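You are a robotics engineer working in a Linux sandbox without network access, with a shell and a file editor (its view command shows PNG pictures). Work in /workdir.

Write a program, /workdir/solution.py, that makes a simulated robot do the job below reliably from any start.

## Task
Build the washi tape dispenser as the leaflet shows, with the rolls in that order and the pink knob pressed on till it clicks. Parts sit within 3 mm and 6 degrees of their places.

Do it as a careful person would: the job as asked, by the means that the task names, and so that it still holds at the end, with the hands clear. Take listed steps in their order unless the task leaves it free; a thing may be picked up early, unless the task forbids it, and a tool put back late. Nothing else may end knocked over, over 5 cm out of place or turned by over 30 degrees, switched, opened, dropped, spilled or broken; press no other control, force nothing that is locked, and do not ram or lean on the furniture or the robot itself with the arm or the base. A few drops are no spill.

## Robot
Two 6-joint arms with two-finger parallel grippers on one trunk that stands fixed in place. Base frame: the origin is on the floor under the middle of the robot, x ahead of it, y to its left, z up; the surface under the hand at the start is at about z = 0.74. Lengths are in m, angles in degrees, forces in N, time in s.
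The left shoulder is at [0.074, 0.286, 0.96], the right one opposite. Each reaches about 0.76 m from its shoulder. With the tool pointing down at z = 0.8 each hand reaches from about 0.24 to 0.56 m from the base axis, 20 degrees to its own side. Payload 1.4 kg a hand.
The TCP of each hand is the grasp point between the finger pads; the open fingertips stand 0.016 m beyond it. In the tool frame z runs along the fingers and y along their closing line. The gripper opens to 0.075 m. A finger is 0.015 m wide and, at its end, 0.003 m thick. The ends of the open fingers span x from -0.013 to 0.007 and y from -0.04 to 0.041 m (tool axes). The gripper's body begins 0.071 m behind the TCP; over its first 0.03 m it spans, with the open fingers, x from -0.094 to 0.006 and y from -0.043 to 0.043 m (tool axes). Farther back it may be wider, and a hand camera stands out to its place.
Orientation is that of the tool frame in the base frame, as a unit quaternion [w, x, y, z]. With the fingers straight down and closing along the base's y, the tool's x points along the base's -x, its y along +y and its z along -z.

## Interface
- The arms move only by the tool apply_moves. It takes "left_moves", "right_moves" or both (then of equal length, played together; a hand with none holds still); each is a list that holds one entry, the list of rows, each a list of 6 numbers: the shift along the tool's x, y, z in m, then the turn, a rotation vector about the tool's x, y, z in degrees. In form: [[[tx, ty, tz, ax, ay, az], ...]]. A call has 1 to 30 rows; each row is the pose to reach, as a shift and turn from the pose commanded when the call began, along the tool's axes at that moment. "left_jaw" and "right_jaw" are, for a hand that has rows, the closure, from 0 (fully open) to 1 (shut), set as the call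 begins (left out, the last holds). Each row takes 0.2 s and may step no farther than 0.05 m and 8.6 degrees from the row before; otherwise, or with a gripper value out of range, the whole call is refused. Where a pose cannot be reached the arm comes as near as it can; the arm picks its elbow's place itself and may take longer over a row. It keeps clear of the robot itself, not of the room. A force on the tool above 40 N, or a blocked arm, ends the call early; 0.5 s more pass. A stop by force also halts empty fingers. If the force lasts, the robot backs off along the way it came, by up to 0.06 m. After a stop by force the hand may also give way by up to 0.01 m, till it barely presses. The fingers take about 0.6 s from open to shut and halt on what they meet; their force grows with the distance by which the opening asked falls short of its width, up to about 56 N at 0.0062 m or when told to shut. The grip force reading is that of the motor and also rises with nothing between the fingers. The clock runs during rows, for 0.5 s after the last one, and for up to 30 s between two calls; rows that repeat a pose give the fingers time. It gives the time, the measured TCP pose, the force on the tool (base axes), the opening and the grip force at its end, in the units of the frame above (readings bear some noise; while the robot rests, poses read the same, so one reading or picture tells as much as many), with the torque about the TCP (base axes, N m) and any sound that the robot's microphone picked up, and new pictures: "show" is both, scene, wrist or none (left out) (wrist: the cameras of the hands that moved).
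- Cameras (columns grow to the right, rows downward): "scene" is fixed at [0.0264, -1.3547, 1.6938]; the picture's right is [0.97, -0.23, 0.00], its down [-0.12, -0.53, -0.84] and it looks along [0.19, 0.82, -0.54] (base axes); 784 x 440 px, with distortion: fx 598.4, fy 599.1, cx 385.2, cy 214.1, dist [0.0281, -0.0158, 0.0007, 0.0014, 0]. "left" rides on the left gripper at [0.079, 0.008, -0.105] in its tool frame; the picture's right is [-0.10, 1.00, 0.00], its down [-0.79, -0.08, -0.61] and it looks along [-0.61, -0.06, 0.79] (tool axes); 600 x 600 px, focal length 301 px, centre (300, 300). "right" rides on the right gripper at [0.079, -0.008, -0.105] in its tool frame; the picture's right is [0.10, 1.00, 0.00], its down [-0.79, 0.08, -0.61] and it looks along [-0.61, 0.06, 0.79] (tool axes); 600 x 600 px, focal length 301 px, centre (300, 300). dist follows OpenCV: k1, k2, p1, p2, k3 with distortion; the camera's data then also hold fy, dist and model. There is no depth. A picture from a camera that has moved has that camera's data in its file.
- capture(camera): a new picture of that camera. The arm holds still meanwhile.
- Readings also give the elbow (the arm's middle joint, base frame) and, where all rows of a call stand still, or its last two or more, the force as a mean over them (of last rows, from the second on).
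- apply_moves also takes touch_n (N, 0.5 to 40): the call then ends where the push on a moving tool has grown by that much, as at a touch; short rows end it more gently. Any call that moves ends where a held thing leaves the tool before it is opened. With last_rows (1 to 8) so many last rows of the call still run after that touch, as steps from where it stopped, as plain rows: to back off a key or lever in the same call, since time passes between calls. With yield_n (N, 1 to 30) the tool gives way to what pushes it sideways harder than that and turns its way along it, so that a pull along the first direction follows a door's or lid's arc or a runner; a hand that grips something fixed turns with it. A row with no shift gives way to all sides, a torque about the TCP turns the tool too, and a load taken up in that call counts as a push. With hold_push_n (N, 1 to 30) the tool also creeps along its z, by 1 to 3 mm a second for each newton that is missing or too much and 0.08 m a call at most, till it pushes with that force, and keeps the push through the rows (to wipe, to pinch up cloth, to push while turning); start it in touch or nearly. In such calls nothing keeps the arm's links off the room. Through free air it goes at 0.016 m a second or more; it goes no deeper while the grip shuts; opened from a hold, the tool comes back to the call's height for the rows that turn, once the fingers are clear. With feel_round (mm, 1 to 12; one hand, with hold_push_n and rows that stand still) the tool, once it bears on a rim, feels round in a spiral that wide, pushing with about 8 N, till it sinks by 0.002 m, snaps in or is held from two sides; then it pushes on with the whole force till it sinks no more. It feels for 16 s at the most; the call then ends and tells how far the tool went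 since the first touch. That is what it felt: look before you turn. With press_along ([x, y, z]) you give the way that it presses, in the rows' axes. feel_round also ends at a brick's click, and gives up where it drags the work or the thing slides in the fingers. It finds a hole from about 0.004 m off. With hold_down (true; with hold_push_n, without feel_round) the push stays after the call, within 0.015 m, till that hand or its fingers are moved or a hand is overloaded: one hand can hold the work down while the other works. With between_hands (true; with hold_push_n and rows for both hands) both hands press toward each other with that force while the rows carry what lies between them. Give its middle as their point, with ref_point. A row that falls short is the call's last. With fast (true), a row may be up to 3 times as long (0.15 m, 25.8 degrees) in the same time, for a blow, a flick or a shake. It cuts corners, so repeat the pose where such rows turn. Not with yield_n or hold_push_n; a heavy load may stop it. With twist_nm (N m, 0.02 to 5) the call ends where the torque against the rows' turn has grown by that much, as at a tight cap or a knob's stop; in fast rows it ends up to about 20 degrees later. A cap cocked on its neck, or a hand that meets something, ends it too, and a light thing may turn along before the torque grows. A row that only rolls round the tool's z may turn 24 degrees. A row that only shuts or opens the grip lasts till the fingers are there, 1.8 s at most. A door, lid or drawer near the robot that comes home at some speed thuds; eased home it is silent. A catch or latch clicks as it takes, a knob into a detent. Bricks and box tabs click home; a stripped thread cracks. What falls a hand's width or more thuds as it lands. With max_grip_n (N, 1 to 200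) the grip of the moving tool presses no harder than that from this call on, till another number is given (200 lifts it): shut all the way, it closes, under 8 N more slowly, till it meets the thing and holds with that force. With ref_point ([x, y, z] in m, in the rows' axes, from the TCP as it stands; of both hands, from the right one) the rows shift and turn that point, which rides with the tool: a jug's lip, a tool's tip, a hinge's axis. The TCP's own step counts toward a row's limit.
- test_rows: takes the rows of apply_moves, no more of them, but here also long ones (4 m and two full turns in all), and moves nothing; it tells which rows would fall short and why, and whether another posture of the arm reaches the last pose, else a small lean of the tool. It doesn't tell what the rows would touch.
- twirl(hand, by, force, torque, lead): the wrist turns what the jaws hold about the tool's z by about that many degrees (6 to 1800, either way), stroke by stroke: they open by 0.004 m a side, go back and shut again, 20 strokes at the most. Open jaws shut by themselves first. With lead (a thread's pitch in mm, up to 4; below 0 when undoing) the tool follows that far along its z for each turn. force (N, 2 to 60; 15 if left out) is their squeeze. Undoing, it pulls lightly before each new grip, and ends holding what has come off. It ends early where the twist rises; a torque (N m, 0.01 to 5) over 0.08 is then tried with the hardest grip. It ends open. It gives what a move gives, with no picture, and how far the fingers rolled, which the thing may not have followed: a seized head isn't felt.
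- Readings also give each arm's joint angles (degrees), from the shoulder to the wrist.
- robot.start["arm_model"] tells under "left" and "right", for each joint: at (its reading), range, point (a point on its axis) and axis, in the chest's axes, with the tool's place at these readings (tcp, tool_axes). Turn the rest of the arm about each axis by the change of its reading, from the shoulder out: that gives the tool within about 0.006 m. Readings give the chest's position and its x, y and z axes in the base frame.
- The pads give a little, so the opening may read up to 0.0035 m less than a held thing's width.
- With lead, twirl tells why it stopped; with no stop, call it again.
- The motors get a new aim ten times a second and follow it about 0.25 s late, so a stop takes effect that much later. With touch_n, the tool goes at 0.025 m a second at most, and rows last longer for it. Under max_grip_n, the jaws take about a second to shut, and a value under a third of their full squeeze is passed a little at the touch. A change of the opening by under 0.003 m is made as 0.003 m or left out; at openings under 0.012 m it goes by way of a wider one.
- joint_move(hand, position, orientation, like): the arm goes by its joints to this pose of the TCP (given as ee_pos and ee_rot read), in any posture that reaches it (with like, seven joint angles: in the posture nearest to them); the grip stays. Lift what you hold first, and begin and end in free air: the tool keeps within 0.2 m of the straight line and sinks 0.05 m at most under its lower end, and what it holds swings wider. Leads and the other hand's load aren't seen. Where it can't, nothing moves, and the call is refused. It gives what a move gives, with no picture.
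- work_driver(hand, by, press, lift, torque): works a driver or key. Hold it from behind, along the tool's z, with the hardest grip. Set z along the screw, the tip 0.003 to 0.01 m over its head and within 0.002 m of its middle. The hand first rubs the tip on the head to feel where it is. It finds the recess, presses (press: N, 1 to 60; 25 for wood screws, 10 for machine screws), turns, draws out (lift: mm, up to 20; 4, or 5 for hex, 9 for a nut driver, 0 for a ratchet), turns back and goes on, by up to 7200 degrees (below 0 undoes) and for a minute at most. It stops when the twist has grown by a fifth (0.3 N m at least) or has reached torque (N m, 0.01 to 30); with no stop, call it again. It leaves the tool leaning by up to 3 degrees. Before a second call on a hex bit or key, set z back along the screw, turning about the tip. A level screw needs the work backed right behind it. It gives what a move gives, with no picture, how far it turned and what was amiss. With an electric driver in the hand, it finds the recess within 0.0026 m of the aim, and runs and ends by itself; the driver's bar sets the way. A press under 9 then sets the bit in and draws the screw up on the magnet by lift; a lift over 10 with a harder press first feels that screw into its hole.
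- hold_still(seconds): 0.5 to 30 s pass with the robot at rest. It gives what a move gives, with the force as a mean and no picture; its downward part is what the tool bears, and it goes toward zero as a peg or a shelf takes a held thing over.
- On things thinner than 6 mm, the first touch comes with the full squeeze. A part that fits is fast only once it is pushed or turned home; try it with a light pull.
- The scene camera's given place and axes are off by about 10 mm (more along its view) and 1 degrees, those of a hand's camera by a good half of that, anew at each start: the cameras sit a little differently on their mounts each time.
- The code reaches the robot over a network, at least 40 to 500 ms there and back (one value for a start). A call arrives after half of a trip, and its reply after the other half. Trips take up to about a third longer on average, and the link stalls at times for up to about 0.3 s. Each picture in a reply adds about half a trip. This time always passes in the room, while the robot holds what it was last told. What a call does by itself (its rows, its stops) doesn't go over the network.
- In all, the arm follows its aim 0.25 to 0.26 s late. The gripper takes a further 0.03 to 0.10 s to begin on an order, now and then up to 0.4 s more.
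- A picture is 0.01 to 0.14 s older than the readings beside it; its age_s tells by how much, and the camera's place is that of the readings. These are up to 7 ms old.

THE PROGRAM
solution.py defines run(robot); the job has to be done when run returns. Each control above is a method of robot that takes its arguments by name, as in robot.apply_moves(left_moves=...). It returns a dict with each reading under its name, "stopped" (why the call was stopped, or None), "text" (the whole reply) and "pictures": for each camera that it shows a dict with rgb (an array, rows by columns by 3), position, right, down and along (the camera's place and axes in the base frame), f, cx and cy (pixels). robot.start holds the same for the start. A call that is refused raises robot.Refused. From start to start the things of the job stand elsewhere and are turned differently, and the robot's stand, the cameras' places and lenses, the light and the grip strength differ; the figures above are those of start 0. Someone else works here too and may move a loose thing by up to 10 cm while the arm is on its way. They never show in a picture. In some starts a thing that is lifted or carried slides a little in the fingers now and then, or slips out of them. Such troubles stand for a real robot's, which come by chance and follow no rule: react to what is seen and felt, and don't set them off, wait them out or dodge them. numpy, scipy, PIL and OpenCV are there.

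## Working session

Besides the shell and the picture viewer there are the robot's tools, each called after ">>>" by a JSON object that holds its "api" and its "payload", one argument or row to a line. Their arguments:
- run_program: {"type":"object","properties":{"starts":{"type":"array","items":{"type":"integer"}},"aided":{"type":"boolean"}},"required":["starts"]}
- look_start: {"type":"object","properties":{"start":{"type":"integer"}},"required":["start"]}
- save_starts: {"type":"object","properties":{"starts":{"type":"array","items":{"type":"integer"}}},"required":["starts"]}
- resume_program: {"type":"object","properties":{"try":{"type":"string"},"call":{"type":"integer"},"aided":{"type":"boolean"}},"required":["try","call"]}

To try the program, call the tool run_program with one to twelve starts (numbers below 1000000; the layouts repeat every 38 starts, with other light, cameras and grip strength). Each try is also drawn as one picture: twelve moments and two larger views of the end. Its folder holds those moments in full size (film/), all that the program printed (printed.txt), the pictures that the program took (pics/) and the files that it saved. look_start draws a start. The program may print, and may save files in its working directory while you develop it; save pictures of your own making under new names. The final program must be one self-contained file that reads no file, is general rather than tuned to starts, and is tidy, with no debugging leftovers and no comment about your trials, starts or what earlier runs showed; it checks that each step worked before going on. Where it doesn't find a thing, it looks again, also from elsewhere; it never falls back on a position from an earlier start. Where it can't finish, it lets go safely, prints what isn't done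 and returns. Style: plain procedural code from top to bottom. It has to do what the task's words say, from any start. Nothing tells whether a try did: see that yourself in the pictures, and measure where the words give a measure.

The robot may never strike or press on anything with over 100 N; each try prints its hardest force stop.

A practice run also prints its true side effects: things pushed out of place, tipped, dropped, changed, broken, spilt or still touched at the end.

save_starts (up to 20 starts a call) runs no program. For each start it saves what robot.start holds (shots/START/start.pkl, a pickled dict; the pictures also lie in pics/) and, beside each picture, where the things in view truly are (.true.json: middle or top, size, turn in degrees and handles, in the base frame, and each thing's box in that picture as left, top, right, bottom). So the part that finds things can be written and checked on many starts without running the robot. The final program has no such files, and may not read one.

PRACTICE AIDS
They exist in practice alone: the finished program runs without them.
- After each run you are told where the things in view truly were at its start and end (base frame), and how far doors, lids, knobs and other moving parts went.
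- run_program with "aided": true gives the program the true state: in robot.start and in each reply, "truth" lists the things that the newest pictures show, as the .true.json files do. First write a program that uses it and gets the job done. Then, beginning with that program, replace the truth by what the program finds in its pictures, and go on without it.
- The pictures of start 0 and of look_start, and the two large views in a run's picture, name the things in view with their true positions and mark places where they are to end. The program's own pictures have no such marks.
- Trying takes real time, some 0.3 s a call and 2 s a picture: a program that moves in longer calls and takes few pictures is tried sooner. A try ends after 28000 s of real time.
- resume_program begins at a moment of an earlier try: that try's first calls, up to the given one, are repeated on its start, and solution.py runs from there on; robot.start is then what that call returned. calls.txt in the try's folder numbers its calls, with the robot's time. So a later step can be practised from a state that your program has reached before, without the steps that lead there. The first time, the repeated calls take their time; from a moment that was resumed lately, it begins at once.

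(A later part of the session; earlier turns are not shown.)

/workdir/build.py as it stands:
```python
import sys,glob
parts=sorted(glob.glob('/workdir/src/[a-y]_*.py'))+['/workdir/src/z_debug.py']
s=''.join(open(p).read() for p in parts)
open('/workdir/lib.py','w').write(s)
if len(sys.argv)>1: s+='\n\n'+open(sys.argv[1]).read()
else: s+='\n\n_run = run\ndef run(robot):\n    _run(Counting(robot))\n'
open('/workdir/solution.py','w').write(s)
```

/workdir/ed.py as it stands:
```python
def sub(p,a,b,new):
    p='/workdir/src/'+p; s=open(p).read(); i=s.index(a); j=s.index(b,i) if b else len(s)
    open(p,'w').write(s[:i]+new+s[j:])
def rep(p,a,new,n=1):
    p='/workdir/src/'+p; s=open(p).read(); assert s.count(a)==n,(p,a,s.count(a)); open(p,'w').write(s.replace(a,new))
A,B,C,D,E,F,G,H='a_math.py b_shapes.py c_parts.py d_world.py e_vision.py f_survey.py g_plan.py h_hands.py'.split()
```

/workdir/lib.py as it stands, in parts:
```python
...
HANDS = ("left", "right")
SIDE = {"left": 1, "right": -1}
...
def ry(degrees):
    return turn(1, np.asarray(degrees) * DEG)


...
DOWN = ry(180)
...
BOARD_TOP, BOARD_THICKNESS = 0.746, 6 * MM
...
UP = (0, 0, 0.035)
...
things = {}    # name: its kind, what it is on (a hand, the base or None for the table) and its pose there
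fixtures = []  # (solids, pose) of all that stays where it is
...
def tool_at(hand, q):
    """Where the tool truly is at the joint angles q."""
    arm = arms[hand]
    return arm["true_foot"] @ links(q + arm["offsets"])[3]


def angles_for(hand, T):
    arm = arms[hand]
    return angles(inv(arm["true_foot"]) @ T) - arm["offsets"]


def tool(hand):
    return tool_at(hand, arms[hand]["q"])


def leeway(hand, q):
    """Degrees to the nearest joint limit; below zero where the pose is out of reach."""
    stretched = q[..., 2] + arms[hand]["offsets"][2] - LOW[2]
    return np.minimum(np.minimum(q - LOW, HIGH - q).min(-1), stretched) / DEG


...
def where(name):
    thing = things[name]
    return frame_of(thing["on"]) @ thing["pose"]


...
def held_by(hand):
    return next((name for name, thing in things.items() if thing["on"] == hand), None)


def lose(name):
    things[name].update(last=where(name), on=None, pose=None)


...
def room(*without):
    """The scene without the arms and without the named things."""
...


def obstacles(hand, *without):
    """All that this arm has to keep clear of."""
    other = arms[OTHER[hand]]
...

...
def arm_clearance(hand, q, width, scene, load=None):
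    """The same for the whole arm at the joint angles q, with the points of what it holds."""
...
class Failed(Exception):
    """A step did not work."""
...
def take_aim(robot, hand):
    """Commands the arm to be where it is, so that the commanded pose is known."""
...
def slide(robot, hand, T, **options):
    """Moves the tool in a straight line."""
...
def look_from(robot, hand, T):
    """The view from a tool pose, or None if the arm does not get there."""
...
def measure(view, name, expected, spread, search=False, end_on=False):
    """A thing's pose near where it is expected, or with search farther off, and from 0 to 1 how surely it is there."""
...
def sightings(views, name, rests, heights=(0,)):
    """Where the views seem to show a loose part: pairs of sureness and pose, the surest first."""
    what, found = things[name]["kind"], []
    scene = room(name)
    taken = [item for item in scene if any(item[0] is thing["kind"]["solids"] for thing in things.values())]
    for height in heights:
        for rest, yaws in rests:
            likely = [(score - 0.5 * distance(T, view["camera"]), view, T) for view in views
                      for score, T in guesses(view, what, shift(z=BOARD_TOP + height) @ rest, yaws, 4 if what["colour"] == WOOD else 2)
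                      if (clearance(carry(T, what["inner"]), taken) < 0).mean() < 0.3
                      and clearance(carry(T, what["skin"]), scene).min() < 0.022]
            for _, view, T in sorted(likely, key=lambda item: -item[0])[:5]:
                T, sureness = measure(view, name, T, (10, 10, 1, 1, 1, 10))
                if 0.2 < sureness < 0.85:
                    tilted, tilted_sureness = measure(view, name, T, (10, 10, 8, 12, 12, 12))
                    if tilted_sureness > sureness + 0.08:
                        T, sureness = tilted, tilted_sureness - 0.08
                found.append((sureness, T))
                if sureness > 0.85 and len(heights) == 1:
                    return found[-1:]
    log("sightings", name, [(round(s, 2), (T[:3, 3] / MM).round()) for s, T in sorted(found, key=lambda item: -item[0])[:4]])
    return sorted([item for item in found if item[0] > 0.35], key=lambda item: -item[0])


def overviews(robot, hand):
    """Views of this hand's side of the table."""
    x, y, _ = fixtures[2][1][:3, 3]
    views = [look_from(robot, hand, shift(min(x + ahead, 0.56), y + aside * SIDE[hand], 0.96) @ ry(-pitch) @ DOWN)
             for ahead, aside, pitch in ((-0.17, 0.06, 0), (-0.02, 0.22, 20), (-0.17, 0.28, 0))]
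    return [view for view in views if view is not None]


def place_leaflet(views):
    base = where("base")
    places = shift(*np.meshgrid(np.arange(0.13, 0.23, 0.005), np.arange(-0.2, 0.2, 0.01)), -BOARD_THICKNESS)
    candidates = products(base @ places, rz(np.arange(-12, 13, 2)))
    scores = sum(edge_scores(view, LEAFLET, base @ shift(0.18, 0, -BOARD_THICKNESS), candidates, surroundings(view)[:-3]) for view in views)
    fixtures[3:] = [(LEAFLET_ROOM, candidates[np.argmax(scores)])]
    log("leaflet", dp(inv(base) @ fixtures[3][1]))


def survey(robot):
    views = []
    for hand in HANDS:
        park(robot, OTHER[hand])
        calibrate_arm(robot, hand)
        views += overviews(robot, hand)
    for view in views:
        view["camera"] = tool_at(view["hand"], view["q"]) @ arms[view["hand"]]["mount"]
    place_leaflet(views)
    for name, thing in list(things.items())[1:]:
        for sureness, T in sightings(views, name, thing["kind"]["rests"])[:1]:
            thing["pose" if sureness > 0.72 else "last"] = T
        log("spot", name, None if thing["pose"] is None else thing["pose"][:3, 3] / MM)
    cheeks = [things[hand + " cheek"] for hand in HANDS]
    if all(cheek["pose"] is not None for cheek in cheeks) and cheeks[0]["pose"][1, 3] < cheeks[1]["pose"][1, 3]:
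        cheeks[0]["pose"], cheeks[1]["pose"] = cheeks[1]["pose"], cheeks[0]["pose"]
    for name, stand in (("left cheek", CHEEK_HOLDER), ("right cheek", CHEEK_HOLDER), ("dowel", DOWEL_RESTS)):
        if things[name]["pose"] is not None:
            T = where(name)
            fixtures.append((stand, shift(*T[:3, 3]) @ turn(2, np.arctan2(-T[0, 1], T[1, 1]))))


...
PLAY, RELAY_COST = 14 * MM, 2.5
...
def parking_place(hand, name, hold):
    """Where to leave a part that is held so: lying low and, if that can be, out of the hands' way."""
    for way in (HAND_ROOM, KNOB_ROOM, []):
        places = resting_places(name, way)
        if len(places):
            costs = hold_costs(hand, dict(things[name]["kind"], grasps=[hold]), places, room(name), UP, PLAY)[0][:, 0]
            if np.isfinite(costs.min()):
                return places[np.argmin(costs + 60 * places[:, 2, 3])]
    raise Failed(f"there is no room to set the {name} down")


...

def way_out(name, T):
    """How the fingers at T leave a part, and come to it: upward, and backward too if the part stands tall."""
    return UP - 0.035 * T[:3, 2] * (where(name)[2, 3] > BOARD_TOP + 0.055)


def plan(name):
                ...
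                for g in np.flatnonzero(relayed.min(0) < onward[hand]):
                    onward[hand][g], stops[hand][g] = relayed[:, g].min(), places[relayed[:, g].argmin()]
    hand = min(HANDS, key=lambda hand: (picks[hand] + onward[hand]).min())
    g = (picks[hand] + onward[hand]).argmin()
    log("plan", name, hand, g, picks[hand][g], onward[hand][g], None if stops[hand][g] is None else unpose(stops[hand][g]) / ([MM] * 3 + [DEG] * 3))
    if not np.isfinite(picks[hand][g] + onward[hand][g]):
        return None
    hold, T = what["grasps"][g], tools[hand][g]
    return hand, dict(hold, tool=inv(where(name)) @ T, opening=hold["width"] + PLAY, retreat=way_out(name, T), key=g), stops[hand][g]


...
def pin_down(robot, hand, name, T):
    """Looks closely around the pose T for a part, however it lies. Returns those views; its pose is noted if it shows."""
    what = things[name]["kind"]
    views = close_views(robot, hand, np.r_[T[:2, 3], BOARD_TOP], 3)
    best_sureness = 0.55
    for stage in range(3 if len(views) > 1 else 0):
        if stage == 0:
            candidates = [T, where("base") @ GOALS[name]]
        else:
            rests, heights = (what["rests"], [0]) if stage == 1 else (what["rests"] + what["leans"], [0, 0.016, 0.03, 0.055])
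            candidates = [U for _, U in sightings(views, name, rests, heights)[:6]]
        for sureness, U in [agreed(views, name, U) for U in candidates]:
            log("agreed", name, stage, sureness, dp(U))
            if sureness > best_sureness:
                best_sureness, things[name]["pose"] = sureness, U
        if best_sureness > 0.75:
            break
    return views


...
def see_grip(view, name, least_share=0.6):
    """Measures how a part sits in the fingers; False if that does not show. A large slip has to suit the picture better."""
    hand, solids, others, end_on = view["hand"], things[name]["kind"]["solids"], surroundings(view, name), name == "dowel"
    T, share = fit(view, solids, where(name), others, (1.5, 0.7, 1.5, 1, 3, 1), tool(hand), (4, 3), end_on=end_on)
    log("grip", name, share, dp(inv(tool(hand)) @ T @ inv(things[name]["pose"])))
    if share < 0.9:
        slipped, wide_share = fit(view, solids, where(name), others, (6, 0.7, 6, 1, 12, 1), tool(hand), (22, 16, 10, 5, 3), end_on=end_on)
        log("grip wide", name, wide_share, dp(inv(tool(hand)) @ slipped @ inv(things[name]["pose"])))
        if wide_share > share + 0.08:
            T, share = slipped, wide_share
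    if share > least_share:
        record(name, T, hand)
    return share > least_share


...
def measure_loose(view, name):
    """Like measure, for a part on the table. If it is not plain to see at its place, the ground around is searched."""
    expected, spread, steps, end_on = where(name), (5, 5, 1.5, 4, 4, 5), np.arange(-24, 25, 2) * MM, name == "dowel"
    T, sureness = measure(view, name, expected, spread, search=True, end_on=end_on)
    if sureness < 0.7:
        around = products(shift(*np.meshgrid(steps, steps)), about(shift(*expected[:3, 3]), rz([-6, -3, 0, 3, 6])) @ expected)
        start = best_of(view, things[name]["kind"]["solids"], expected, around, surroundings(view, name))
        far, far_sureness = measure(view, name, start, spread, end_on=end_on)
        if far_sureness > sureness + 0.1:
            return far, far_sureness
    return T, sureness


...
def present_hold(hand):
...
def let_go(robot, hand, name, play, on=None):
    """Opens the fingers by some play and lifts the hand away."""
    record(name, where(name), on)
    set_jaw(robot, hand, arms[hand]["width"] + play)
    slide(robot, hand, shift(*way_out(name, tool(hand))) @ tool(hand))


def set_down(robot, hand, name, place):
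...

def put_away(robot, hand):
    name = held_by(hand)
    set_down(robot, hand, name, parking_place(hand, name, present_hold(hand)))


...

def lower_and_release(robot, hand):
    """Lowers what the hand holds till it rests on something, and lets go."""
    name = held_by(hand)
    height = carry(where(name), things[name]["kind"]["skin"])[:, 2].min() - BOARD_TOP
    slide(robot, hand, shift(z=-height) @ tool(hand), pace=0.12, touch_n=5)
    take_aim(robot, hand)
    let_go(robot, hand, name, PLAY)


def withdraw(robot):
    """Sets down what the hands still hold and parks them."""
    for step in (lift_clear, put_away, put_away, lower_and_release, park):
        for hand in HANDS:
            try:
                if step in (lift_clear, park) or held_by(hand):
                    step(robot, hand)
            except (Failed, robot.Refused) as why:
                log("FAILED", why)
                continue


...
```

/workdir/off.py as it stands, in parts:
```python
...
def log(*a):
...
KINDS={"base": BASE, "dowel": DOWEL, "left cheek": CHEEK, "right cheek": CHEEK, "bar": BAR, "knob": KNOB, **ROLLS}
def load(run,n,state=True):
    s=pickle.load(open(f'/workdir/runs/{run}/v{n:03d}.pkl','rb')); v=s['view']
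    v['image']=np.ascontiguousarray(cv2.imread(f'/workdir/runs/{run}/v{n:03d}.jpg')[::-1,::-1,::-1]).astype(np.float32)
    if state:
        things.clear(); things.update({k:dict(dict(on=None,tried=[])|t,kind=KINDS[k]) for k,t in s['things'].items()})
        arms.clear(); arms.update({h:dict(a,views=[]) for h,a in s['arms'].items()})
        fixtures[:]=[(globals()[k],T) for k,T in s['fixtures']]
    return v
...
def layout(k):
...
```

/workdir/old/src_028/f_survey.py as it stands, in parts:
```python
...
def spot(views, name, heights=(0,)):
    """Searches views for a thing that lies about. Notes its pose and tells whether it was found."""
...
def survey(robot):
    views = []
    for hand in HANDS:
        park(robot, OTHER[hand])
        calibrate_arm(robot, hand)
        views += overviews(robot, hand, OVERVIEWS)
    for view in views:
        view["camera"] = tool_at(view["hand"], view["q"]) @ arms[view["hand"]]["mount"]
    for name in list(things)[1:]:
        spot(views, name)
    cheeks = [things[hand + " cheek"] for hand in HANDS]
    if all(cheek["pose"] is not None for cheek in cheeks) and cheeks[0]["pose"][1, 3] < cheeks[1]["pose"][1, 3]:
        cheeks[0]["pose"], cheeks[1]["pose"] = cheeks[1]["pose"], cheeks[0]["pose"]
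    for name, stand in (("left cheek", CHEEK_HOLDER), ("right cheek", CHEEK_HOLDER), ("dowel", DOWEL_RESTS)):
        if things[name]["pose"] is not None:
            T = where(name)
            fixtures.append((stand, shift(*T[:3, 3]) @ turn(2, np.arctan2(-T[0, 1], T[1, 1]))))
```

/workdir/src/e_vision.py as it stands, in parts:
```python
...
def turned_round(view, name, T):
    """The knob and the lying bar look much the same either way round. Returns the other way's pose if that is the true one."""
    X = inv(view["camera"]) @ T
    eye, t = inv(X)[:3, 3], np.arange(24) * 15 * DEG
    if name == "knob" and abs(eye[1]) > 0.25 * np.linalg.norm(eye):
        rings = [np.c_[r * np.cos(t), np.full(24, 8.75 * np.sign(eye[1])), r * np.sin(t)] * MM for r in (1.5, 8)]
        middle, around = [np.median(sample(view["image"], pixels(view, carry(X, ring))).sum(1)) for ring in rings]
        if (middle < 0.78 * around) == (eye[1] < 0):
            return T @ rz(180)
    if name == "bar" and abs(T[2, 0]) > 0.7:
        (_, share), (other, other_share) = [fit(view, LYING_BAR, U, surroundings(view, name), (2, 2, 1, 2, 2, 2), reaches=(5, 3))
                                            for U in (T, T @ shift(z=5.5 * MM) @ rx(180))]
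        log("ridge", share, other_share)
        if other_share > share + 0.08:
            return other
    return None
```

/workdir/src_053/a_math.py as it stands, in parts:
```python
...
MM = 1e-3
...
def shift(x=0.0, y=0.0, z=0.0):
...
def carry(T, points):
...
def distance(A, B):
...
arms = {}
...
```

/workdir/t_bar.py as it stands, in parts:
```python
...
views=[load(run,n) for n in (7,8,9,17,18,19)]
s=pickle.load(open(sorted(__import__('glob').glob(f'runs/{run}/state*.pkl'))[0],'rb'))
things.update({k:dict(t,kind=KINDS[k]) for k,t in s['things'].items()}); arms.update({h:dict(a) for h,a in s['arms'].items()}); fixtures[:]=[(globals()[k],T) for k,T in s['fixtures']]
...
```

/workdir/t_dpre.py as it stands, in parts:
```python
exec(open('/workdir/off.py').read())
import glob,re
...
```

View /workdir/v/m.jpg

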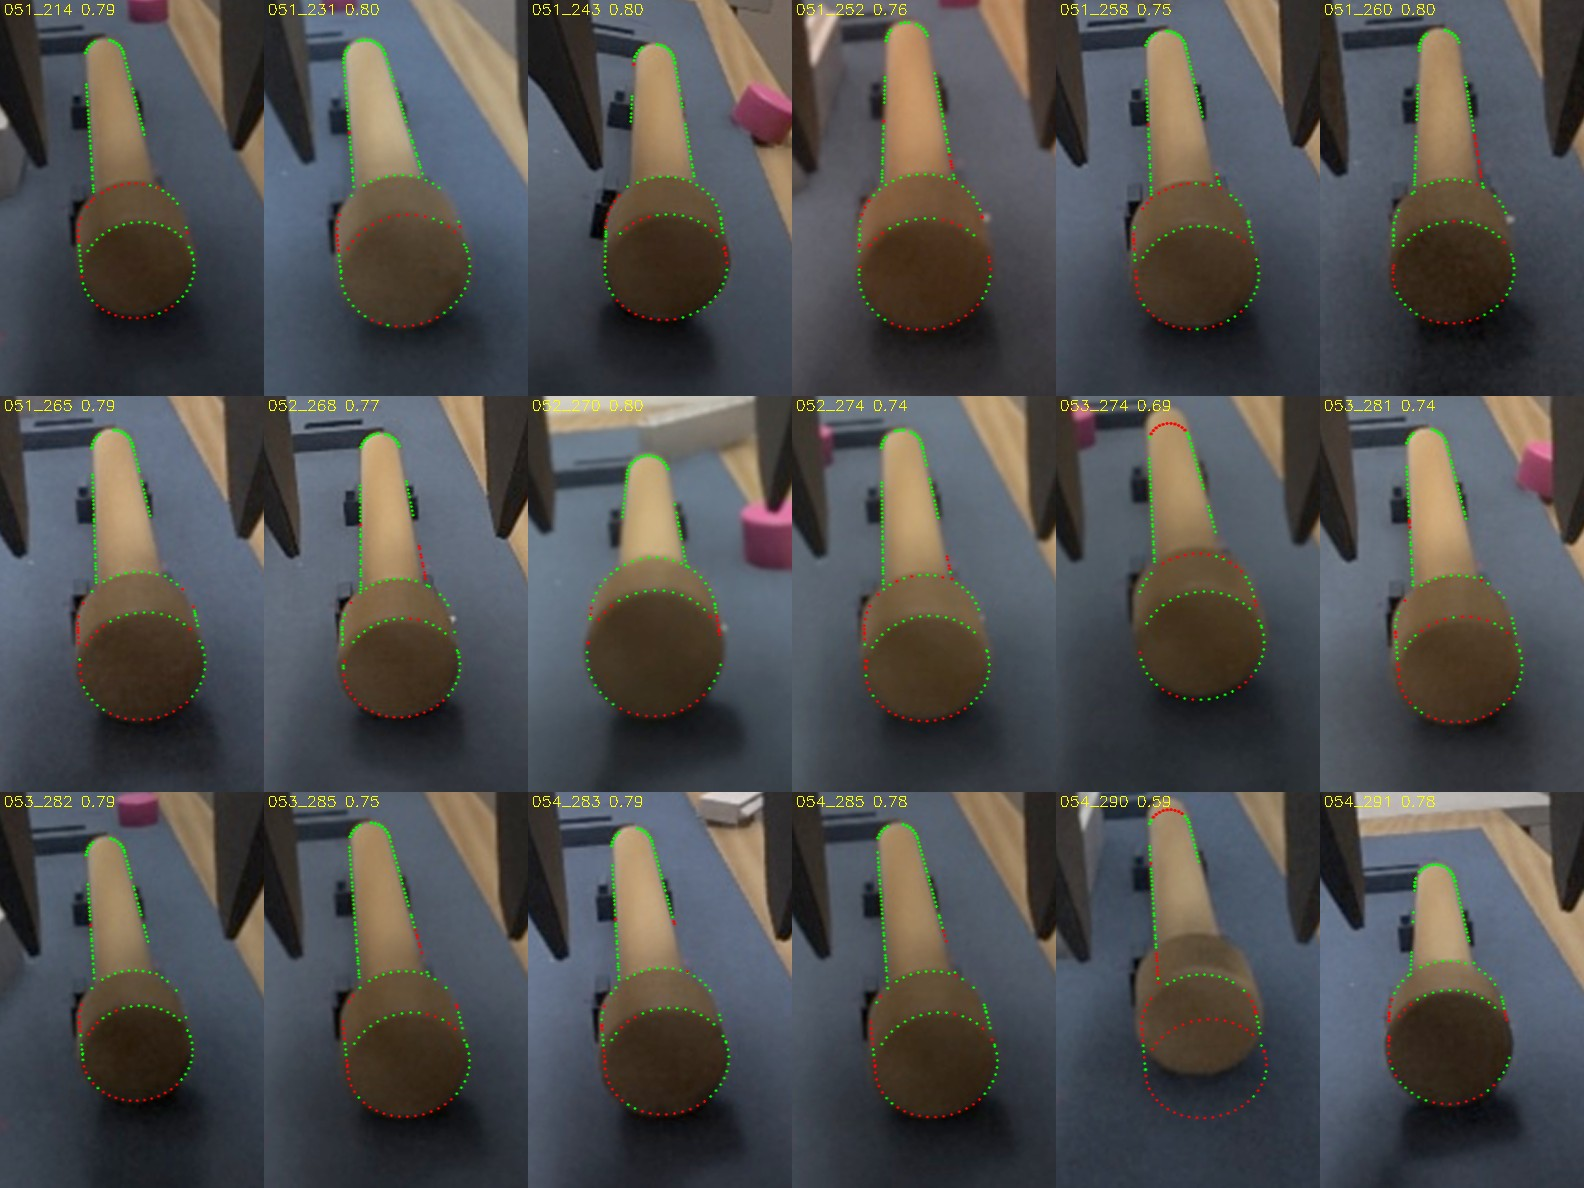

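```bash
cd /workdir && for r in 053_start274 054_start290 054_start292 054_start291; do echo $r; awk '/spot dowel/{print; exit} /measure dowel/{print}' runs/$r/log.txt | cut -d']' -f2- | cut -c1-100; done; for f in runs/05[34]*/log.txt; do awk '/spot dowel/{exit} /measure dowel/{printf "%s ",$6}' $f; echo -n "| "; done
```

```text
053_start274
 measure dowel 0.81 1.0 0.98 [-0.05 -0.    1.5 ] [ 0.65 -1.94  0.19]
 measure dowel 0.89 1.0 0.98 [ 1.7  -2.14  0.42] [-0.86 -0.12  2.9 ]
 measure dowel 0.17 0.98 0.76 [ 0.    0.   -0.69] [-4.47 -3.73 -0.04]
 measure dowel 0.54 1.0 0.69 [ 0.06  0.   -0.63] [-9.99 -5.8  -0.17]
 measure dowel 0.64 1.0 0.68 [ 0.24  0.15 -0.18] [ 0.54  1.37 -1.26]
 measure dowel 0.43 1.0 0.86 [ 0.02 -0.01  2.47] [-3.74  8.29 -0.16]
 measure dowel 0.43 1.0 0.88 [ 2.2  -0.55  0.26] [ 1.17 -0.92  1.18]
 measure dowel 0.23 0.98 1.0 [ 0.14  0.08 -4.2 ] [8.91 0.11 0.08]
 measure dowel 0.29 1.0 1.0 [1.9  1.36 3.4 ] [ 0.56  0.8  -0.62]
 measure dowel 0.48 1.0 0.95 [-0.04 -0.   -2.07] [-0.74 -1.24 -0.03]
 measure dowel 0.46 1.0 0.93 [-1.4  -0.02 -0.42] [ 0.03 -0.35 -0.09]
 measure dowel 0.86 0.71 1.0 [-0.02  0.   -2.2 ] [-0.42 -6.07  0.21]
 spot dowel [414.59 137.54 758.21]
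054_start290
 measure dowel 0.79 1.0 0.95 [-0.03 -0.    0.31] [0.93 1.57 0.21]
 measure dowel 0.91 1.0 0.95 [ 2.56 -1.16  0.67] [-1.28 -0.08  4.37]
 measure dowel 0.4 0.98 0.99 [-0.08 -0.   -0.12] [-2.76 -5.94  0.01]
 measure dowel 0.55 0.98 0.99 [-1.02  0.06 -1.65] [-0.32  0.13  0.88]
 measure dowel 0.27 0.94 0.87 [0.01 0.   0.08] [-2.31 -4.39 -0.02]
 measure dowel 0.37 0.87 0.85 [-3.95 -1.49 -2.5 ] [ 0.71 -3.93  2.1 ]
 measure dowel 0.48 1.0 0.89 [ 0.5   0.   -0.22] [ 2.48  2.07 -0.1 ]
 measure dowel 0.45 1.0 0.91 [ 0.84 -0.51  0.67] [-0.66 -0.16  0.34]
 measure dowel 0.56 0.96 0.97 [-0.41  0.05  3.35] [-4.06  2.82 -0.04]
 measure dowel 0.59 0.97 0.93 [-0.56 -0.4   2.52] [-4.16  5.09  1.85]
 measure dowel 0.51 1.0 0.93 [-0.   -0.    0.72] [-0.43 -0.76 -0.01]
 measure dowel 0.75 1.0 0.93 [ 8.76 -0.03  2.64] [ 1.73  7.09 -5.85]
 measure dowel 0.66 0.99 0.98 [ 0.08  0.   -5.75] [-3.01 -7.81 -0.04]
 measure dowel 0.7 0.99 0.98 [ 1.31 -0.03  1.41] [ 0.38  0.01 -0.37]
 measure dowel 0.57 0.98 0.95 [-0.59  0.07  5.23] [-3.77  2.61 -0.07]
 measure dowel 0.64 0.99 0.89 [-1.23 -0.8   2.77] [-3.1   4.84 -0.16]
 measure dowel 0.84 0.69 1.0 [-0.23  0.    0.43] [ 0.5  -5.14  0.19]
 measure dowel 0.87 0.64 1.0 [-1.69  0.88 -0.59] [-2.61  3.8   8.72]
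 measure dowel 0.91 0.59 0.99 [0.06 0.01 0.9 ] [ 2.63  9.38 -0.02]
 spot dowel [418.94 140.13 757.98]
054_start292
 measure dowel 0.8 1.0 0.96 [-0.26 -0.    0.94] [ 0.38 -1.84  0.32]
 measure dowel 0.83 1.0 0.96 [ 0.26 -0.52  0.07] [-0.15 -0.08  0.53]
 measure dowel 0.27 0.97 0.86 [ 0.04  0.02 -1.31] [-4.34  5.99 -0.05]
 measure dowel 0.23 0.9 0.86 [3.3  1.62 4.15] [ 0.28  1.36 -1.14]
 measure dowel 0.36 1.0 0.93 [-0.37  0.   -1.31] [-0.95  4.69 -0.01]
 measure dowel 0.38 1.0 0.92 [0.23 2.79 0.3 ] [ 2.13 -0.11 -2.92]
 measure dowel 0.36 1.0 0.81 [-0.03 -0.    1.49] [-4.45  2.3  -0.04]
 measure dowel 0.38 1.0 0.82 [2.31 0.15 1.55] [-0.75  2.35  0.94]
 measure dowel 0.82 0.63 1.0 [-0.19  0.01  0.3 ] [-0.93 -1.94  0.1 ]
 measure dowel 0.81 0.62 1.0 [-0.84  1.29 -0.35] [-0.95  0.95  2.9 ]
 measure dowel 0.44 1.0 0.94 [-0.02 -0.    1.46] [-0.7  -0.97 -0.01]
 measure dowel 0.68 1.0 0.95 [11.04  0.08  3.35] [-0.23  7.16  0.24]
 measure dowel 0.78 0.67 1.0 [-0.2   0.    0.89] [-1.02 -1.47  0.15]
 measure dowel 0.81 0.63 1.0 [-1.56  1.15 -0.57] [-2.38  3.11  7.55]
 measure dowel 0.92 0.55 1.0 [ 0.2   0.02 -2.29] [ 1.67 -1.81 -0.09]
 spot dowel [356.78 143.49 757.91]
054_start291
 measure dowel 0.94 1.0 1.0 [ 0.24 -0.01  0.87] [ 0.2  -0.91  0.03]
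 spot dowel [413.16 -64.8  767.03]
0.78 0.87 0.35 0.47 0.15 0.63 0.81 0.88 | 0.86 | 0.81 0.89 0.17 0.54 0.64 0.43 0.43 0.23 0.29 0.48 0.46 0.86 | 0.82 0.89 0.3 0.3 0.44 0.41 0.33 0.51 0.86 | 0.85 0.85 0.93 | 0.96 | 0.85 0.83 0.95 | 0.95 | 0.97 | 0.94 | 0.82 0.84 0.96 | 0.97 | 0.97 | 0.97 | 0.78 0.78 0.51 0.5 0.46 0.52 0.38 0.35 0.3 0.33 0.53 0.75 0.75 0.95 | 0.79 0.91 0.4 0.55 0.27 0.37 0.48 0.45 0.56 0.59 0.51 0.75 0.66 0.7 0.57 0.64 0.84 0.87 0.91 | 0.94 | 0.8 0.83 0.27 0.23 0.36 0.38 0.36 0.38 0.82 0.81 0.44 0.68 0.78 0.81 0.92 | 0.85 0.92 0.96 | 0.82 0.84 0.97 | 0.84 0.83 0.98 | 0.85 0.86 0.99 | 0.98 | 0.97 | 
```

```bash
cd /workdir && python3 - <<'E'
exec(open('/workdir/ed.py').read())
rep(F,'''                if sureness > 0.85 and len(heights) == 1:''','''                if sureness > 0.85 and len(heights) == 1 and rest is rests[0][0]:''')
rep(F,'''        for sureness, T in sightings(views, name, thing["kind"]["rests"])[:1]:
            thing["pose" if sureness > 0.72 else "last"] = T
''','''        spot(views, name)
''')
rep(F,'''def survey(robot):''','''def spot(views, name):
    """Notes the pose of a part that suits the most views, or else where to look for it more closely."""
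    thing, found = things[name], sightings(views, name, things[name]["kind"]["rests"])
    sure = [T for sureness, T in found if sureness > 0.72]
    thing["pose"] = max(sure, key=lambda T: sum(measure(view, name, T, (2, 2, 1, 1, 1, 1))[1] for view in views), default=None)
    if found:
        thing["last"] = found[0][1]


def survey(robot):''')
rep(F,'''    for name, thing in list(things.items())[1:]:
        spot(views, name)
        log("spot", name, None if thing["pose"] is None else thing["pose"][:3, 3] / MM)''','''    for name in list(things)[1:]:
        spot(views, name)
        log("spot", name, None if things[name]["pose"] is None else things[name]["pose"][:3, 3] / MM)''')
rep(H,'''    if sureness < 0.7:
        around''','''    if sureness < 0.7 and not end_on:
        around''')
rep(H,'''        if wide_share > share + 0.08:''','''        if wide_share > max(share + 0.08, 0.5 + 0.02 * distance(slipped, where(name)) / MM):''')
# way out within reach
rep(G,'''def way_out(name, T):
    """How the fingers at T leave a part, and come to it: upward, and backward too if the part stands tall."""
    return UP - 0.035 * T[:3, 2] * (where(name)[2, 3] > BOARD_TOP + 0.055)''','''def way_out(hand, name, T):
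    """How the fingers at T leave a part, and come to it: upward, and as far backward as they can if the part stands tall."""
    backs = [0.035, 0.025, 0.015, 0] if where(name)[2, 3] > BOARD_TOP + 0.055 else [0]
    ways = UP - np.outer(backs, T[:3, 2])
    return ways[np.minimum(leeway(hand, angles_for(hand, shift(*ways.T) @ T)), 3).argmax()]''')
rep(G,'''retreat=way_out(name, T)''','''retreat=way_out(hand, name, T)''')
rep(H,'''shift(*way_out(name, tool(hand)))''','''shift(*way_out(hand, name, tool(hand)))''')
# last resort when there is no room
rep(G,'''    """Where to leave a part that is held so: lying low and, if that can be, out of the hands' way."""''',
'''    """Where to leave a part that is held so: lying low and, if that can be, out of the hands' way. None if there is no room."""''')
rep(G,'''    raise Failed(f"there is no room to set the {name} down")''','''    return None''')
sub(H,'''def lower_and_release(''','''def withdraw(''','')
rep(H,'''def put_away(robot, hand):
    name = held_by(hand)
    set_down(robot, hand, name, parking_place(hand, name, present_hold(hand)))
''','''def lower_and_release(robot, hand):
    """Lowers what the hand holds till it rests on something, and lets go."""
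    name = held_by(hand)
    height = carry(where(name), things[name]["kind"]["skin"])[:, 2].min() - BOARD_TOP
    slide(robot, hand, shift(z=-height) @ tool(hand), pace=0.12, touch_n=5)
    take_aim(robot, hand)
    let_go(robot, hand, name, PLAY)
    lose(name)


def put_away(robot, hand):
    name = held_by(hand)
    place = parking_place(hand, name, present_hold(hand))
    if place is None:
        lower_and_release(robot, hand)
    else:
        set_down(robot, hand, name, place)
''')
E
grep -n "def distance" -A4 src/a_math.py; python3 build.py; cat > t_survey.py <<'E'
exec(open('/workdir/off.py').read())
import glob,re,time
for f in sorted(glob.glob('runs/'+sys.argv[1]+'/log.txt')):
    run=f.split('/')[1]; L=open(f).read()
    k=int(run.split('start')[1])%38
    head=L[:L.index('leaflet')]
    ns=[int(m.group(1)) for m in re.finditer(r'VIEW (\d+) \w+\n(?![^\n]*base view)',head)]
    views=[load(run,n) for n in ns]
    s=pickle.load(open(sorted(glob.glob(f'runs/{run}/state*.pkl'))[0],'rb'))
    things.update({n:dict(t,kind=KINDS[n]) for n,t in s['things'].items()}); arms.update({h:dict(a) for h,a in s['arms'].items()}); fixtures[:]=[(globals()[n],T) for n,T in s['fixtures']][:4]
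    old={n:things[n]['pose'] for n in things}
    for n in list(things)[1:]: things[n]['pose']=None
    for v in views: v['camera']=tool_at(v['hand'],v['q'])@arms[v['hand']]['mount']
    t0=time.time(); out=[]
    for n in list(things)[1:]:
        spot(views,n); T=things[n]['pose']
        olds=[old[m] for m in old if KINDS[m] is KINDS[n] and old[m] is not None]
        if T is None: out.append((n,None,(things[n]['last'][:3,3]/MM).round().tolist()))
        elif min([distance(T,U) for U in olds]+[1])>2.5*MM: out.append((n,(T[:3,3]/MM).round().tolist(),None if old[n] is None else (old[n][:3,3]/MM).round().tolist()))
    print(run,len(views),round(time.time()-t0),out,flush=True)
E
(python3 t_survey.py '053*' > /tmp/s1.txt &  python3 t_survey.py '054*' > /tmp/s2.txt; wait; cat /tmp/s1.txt /tmp/s2.txt)
```

```text
71:def distance(A, B):
72-    return np.linalg.norm((A - B)[..., :3, 3], axis=-1)
73-
74-
75-def about(centre, T):
Still running in the background as job /tmp/bash_jobs.1000/459e2d39fd91 (pid 14288).
```

```bash
ps aux | grep t_survey | head -3; cat /tmp/s1.txt /tmp/s2.txt; uptime
```

```text
agent    14357  0.5  0.0   4320   360 ?        S    06:19   0:00 grep t_survey
053_start251 4 19 [('dowel', [451.0, 83.0, 772.0], [453.0, 84.0, 767.0])]
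053_start271 6 13 [('knob', [293.0, -142.0, 755.0], [293.0, -144.0, 755.0])]
053_start274 4 18 []
053_start280 4 19 []
053_start281 6 16 [('orange', [378.0, 452.0, 753.0], [379.0, 454.0, 754.0])]
053_start282 6 21 []
053_start283 6 19 [('bar', [211.0, -234.0, 744.0], [659.0, 151.0, 747.0])]
053_start284 6 19 [('green', [571.0, 118.0, 753.0], [569.0, 114.0, 753.0])]
053_start285 6 18 []
053_start286 6 13 []
053_start287 6 15 []
054_start283 6 18 [('bar', None, [221.0, -215.0, 746.0]), ('yellow', [512.0, -281.0, 753.0], [516.0, -282.0, 753.0])]
054_start285 6 17 [('bar', [224.0, 232.0, 745.0], [220.0, 229.0, 746.0])]
054_start289 4 11 [('dowel', [453.0, 80.0, 767.0], [739.0, 415.0, 758.0]), ('yellow', [608.0, -266.0, 754.0], [609.0, -270.0, 753.0])]
054_start290 4 16 [('dowel', [413.0, 136.0, 774.0], [419.0, 140.0, 758.0]), ('red', [689.0, -34.0, 753.0], [685.0, -23.0, 753.0])]
054_start291 5 13 []
054_start292 5 25 [('dowel', [355.0, 137.0, 767.0], [357.0, 143.0, 758.0]), ('yellow', [626.0, -107.0, 756.0], [632.0, -109.0, 753.0])]
054_start293 6 20 []
054_start311 6 24 [('orange', [436.0, 276.0, 753.0], [436.0, 280.0, 754.0])]
054_start321 6 20 [('bar', None, [216.0, -221.0, 744.0])]
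054_start323 6 16 []
054_start359 6 19 []
 06:21:10 up 10:33,  0 users,  load average: 5.05, 4.78, 3.47
```

```bash
pkill -f t_survey; cd /workdir; for r in 054_start289 054_start290 053_start251; do awk '/leaflet/{exit} {print}' runs/$r/log.txt | grep -v "calibrated" | cut -d']' -f2- | cut -c1-28 | tr '\n' ';'; echo; echo; done; grep "FAILED\|spot dowel" runs/054_start289/log.txt
```

```text
 VIEW 0 left; first base view 1.0; VIEW 1 left; base view 1.0; VIEW 2 left; base view 1.0; VIEW 3 left; base view 1.0; VIEW 4 left; base view 1.0; VIEW 5 left; base view 0.95; still moving [-0.   -0.23  ; VIEW 6 left; base view 0.98; mount left 1.0 [ 0.61 -2.5 ; VIEW 7 left; VIEW 8 left; VIEW 9 left; VIEW 10 right; first base view 0.94; VIEW 11 right; base view 1.0; VIEW 12 right; base view 0.95; still moving [-0.03 -0.27  ; VIEW 13 right; base view 0.93; VIEW 14 right; base view 0.95; VIEW 15 right; base view 1.0; VIEW 16 right; base view 1.0; mount right 1.0 [ 6.13 -6.0; VIEW 17 right;

 VIEW 0 left; first base view 0.99; VIEW 1 left; base view 1.0; VIEW 2 left; base view 0.98; VIEW 3 left; base view 0.99; VIEW 4 left; base view 0.99; VIEW 5 left; base view 1.0; VIEW 6 left; base view 0.99; mount left 1.0 [0.14 1.07 2; VIEW 7 left; VIEW 8 left; VIEW 9 left; VIEW 10 right; first base view 0.99; VIEW 11 right; base view 1.0; VIEW 12 right; base view 1.0; VIEW 13 right; base view 0.99; VIEW 14 right; base view 1.0; VIEW 15 right; base view 1.0; still moving [-0.04  0.26 -; VIEW 16 right; base view 1.0; mount right 1.0 [ 0.8  -1.0; VIEW 17 right;

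 VIEW 0 left; first base view 0.98; still moving [-0.01 -0.26  ; VIEW 1 left; base view 1.0; VIEW 2 left; base view 1.0; VIEW 3 left; base view 0.95; VIEW 4 left; base view 0.94; VIEW 5 left; base view 1.0; VIEW 6 left; base view 0.98; mount left 0.99 [ 1.23 -6.5; VIEW 7 left; VIEW 8 left; VIEW 9 left; VIEW 10 right; first base view 0.99; VIEW 11 right; base view 1.0; VIEW 12 right; base view 0.95; still moving [ 0.02 -0.3   ; VIEW 13 right; base view 0.94; VIEW 14 right; base view 0.95; VIEW 15 right; base view 1.0; still moving [ 0.03  0.19 -; VIEW 16 right; base view 1.0; mount right 1.0 [-1.94 -2.3; VIEW 17 right;

[44 116s 145r] spot dowel [738.63 414.81 757.62]
[108 265s 328r] FAILED something lies where the red was to be set down
[127 313s 386r] FAILED something lies where the red was to be set down
[323 792s 1117r] FAILED the dowel is not where it was
```

```bash
cd /workdir && python3 - <<'E'
exec(open('/workdir/ed.py').read())
sub(F,'''                T, sureness = measure(view, name, T, (10, 10, 1, 1, 1, 10))''','''    log("sightings"''','''                T, sureness = measure(view, name, T, (10, 10, 1, 1, 1, 10))
                found.append((sureness, T))
                if sureness > 0.85 and len(heights) == 1 and rest is rests[0][0]:
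                    return found[-1:]
                if 0.2 < sureness < 0.85:
                    tilted, tilted_sureness = measure(view, name, T, (10, 10, 8, 12, 12, 12))
                    if tilted_sureness > sureness + 0.08:
                        found.append((tilted_sureness - 0.08, tilted))
''')
sub(F,'''def overviews(''','''def place_leaflet''','''def overviews(robot, hand):
    """Views of this hand's side of the table. Where the arm is too short, it looks more steeply from nearer."""
    x, y, _ = fixtures[2][1][:3, 3]
    back, views = np.arange(0, 0.25, 0.02), []
    for ahead, aside, pitch in ((-0.17, 0.06, 0), (-0.02, 0.22, 20), (-0.17, 0.28, 0)):
        tools = shift(x + ahead - back, y + aside * SIDE[hand], 0.96) @ ry(-pitch - 60 * back) @ DOWN
        views.append(look_from(robot, hand, tools[np.argmax(leeway(hand, angles_for(hand, tools)) > 2)]))
    return [view for view in views if view is not None]


''')
rep(F,'''Where the arm is too short, it looks more steeply from nearer.''','''Where the arm is too short, the hand stays nearer and looks up more.''')
rep(H,'''sightings(views, name, rests, heights)[:6]''','''sightings(views, name, rests, heights)[:8]''')
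E
python3 build.py; python3 - <<'E'
exec(open('/workdir/off.py').read())
for k in range(38):
    layout(k); x,y,_=fixtures[2][1][:3,3]; back=np.arange(0,0.25,0.02); out=[]
    for hand in HANDS:
        for ahead, aside, pitch in ((-0.17, 0.06, 0), (-0.02, 0.22, 20), (-0.17, 0.28, 0)):
            tools = shift(x + ahead - back, y + aside * SIDE[hand], 0.96) @ ry(-pitch - 60 * back) @ DOWN
            ok=leeway(hand, angles_for(hand, tools)) > 2
            i=ok.argmax(); gap=arm_clearance(hand,angles_for(hand,tools[i]),0.075,obstacles(hand))
            out.append(f"{i if ok.any() else 'X'}{'!' if gap<0.015 else ''}")
    print(k,round(x,2),round(y,2),''.join(out),end=' | ')
E
```

```text
0 0.43 0.03 000000 | 1 0.53 0.08 000200 | 2 0.48 0.08 000000 | 3 0.53 -0.02 000000 | 4 0.58 -0.07 310000 | 5 0.43 0.13 000000 | 6 0.43 -0.02 000000 | 7 0.53 -0.07 100000 | 8 0.58 0.13 000620 | 9 0.53 -0.02 000000 | 10 0.53 0.13 000400 | 11 0.48 0.08 000000 | 12 0.48 -0.02 000000 | 13 0.43 -0.02 000000 | 14 0.58 0.13 000620 | 15 0.48 0.08 000000 | 16 0.53 0.03 000000 | 17 0.48 0.03 000000 | 18 0.48 0.08 000000 | 19 0.48 0.08 000000 | 20 0.48 0.03 000000 | 21 0.48 0.03 000000 | 22 0.48 0.03 000000 | 23 0.63 0.08 121531 | 24 0.58 0.13 000620 | 25 0.58 -0.07 310000 | 26 0.53 0.13 000400 | 27 0.48 0.08 000000 | 28 0.43 0.08 000000 | 29 0.63 -0.02 320220 | 30 0.48 0.08 000000 | 31 0.48 -0.07 000000 | 32 0.48 -0.02 000000 | 33 0.53 0.08 000200 | 34 0.58 -0.02 200100 | 35 0.48 -0.02 000000 | 36 0.48 -0.02 000000 | 37 0.53 -0.02 000000 | 
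```

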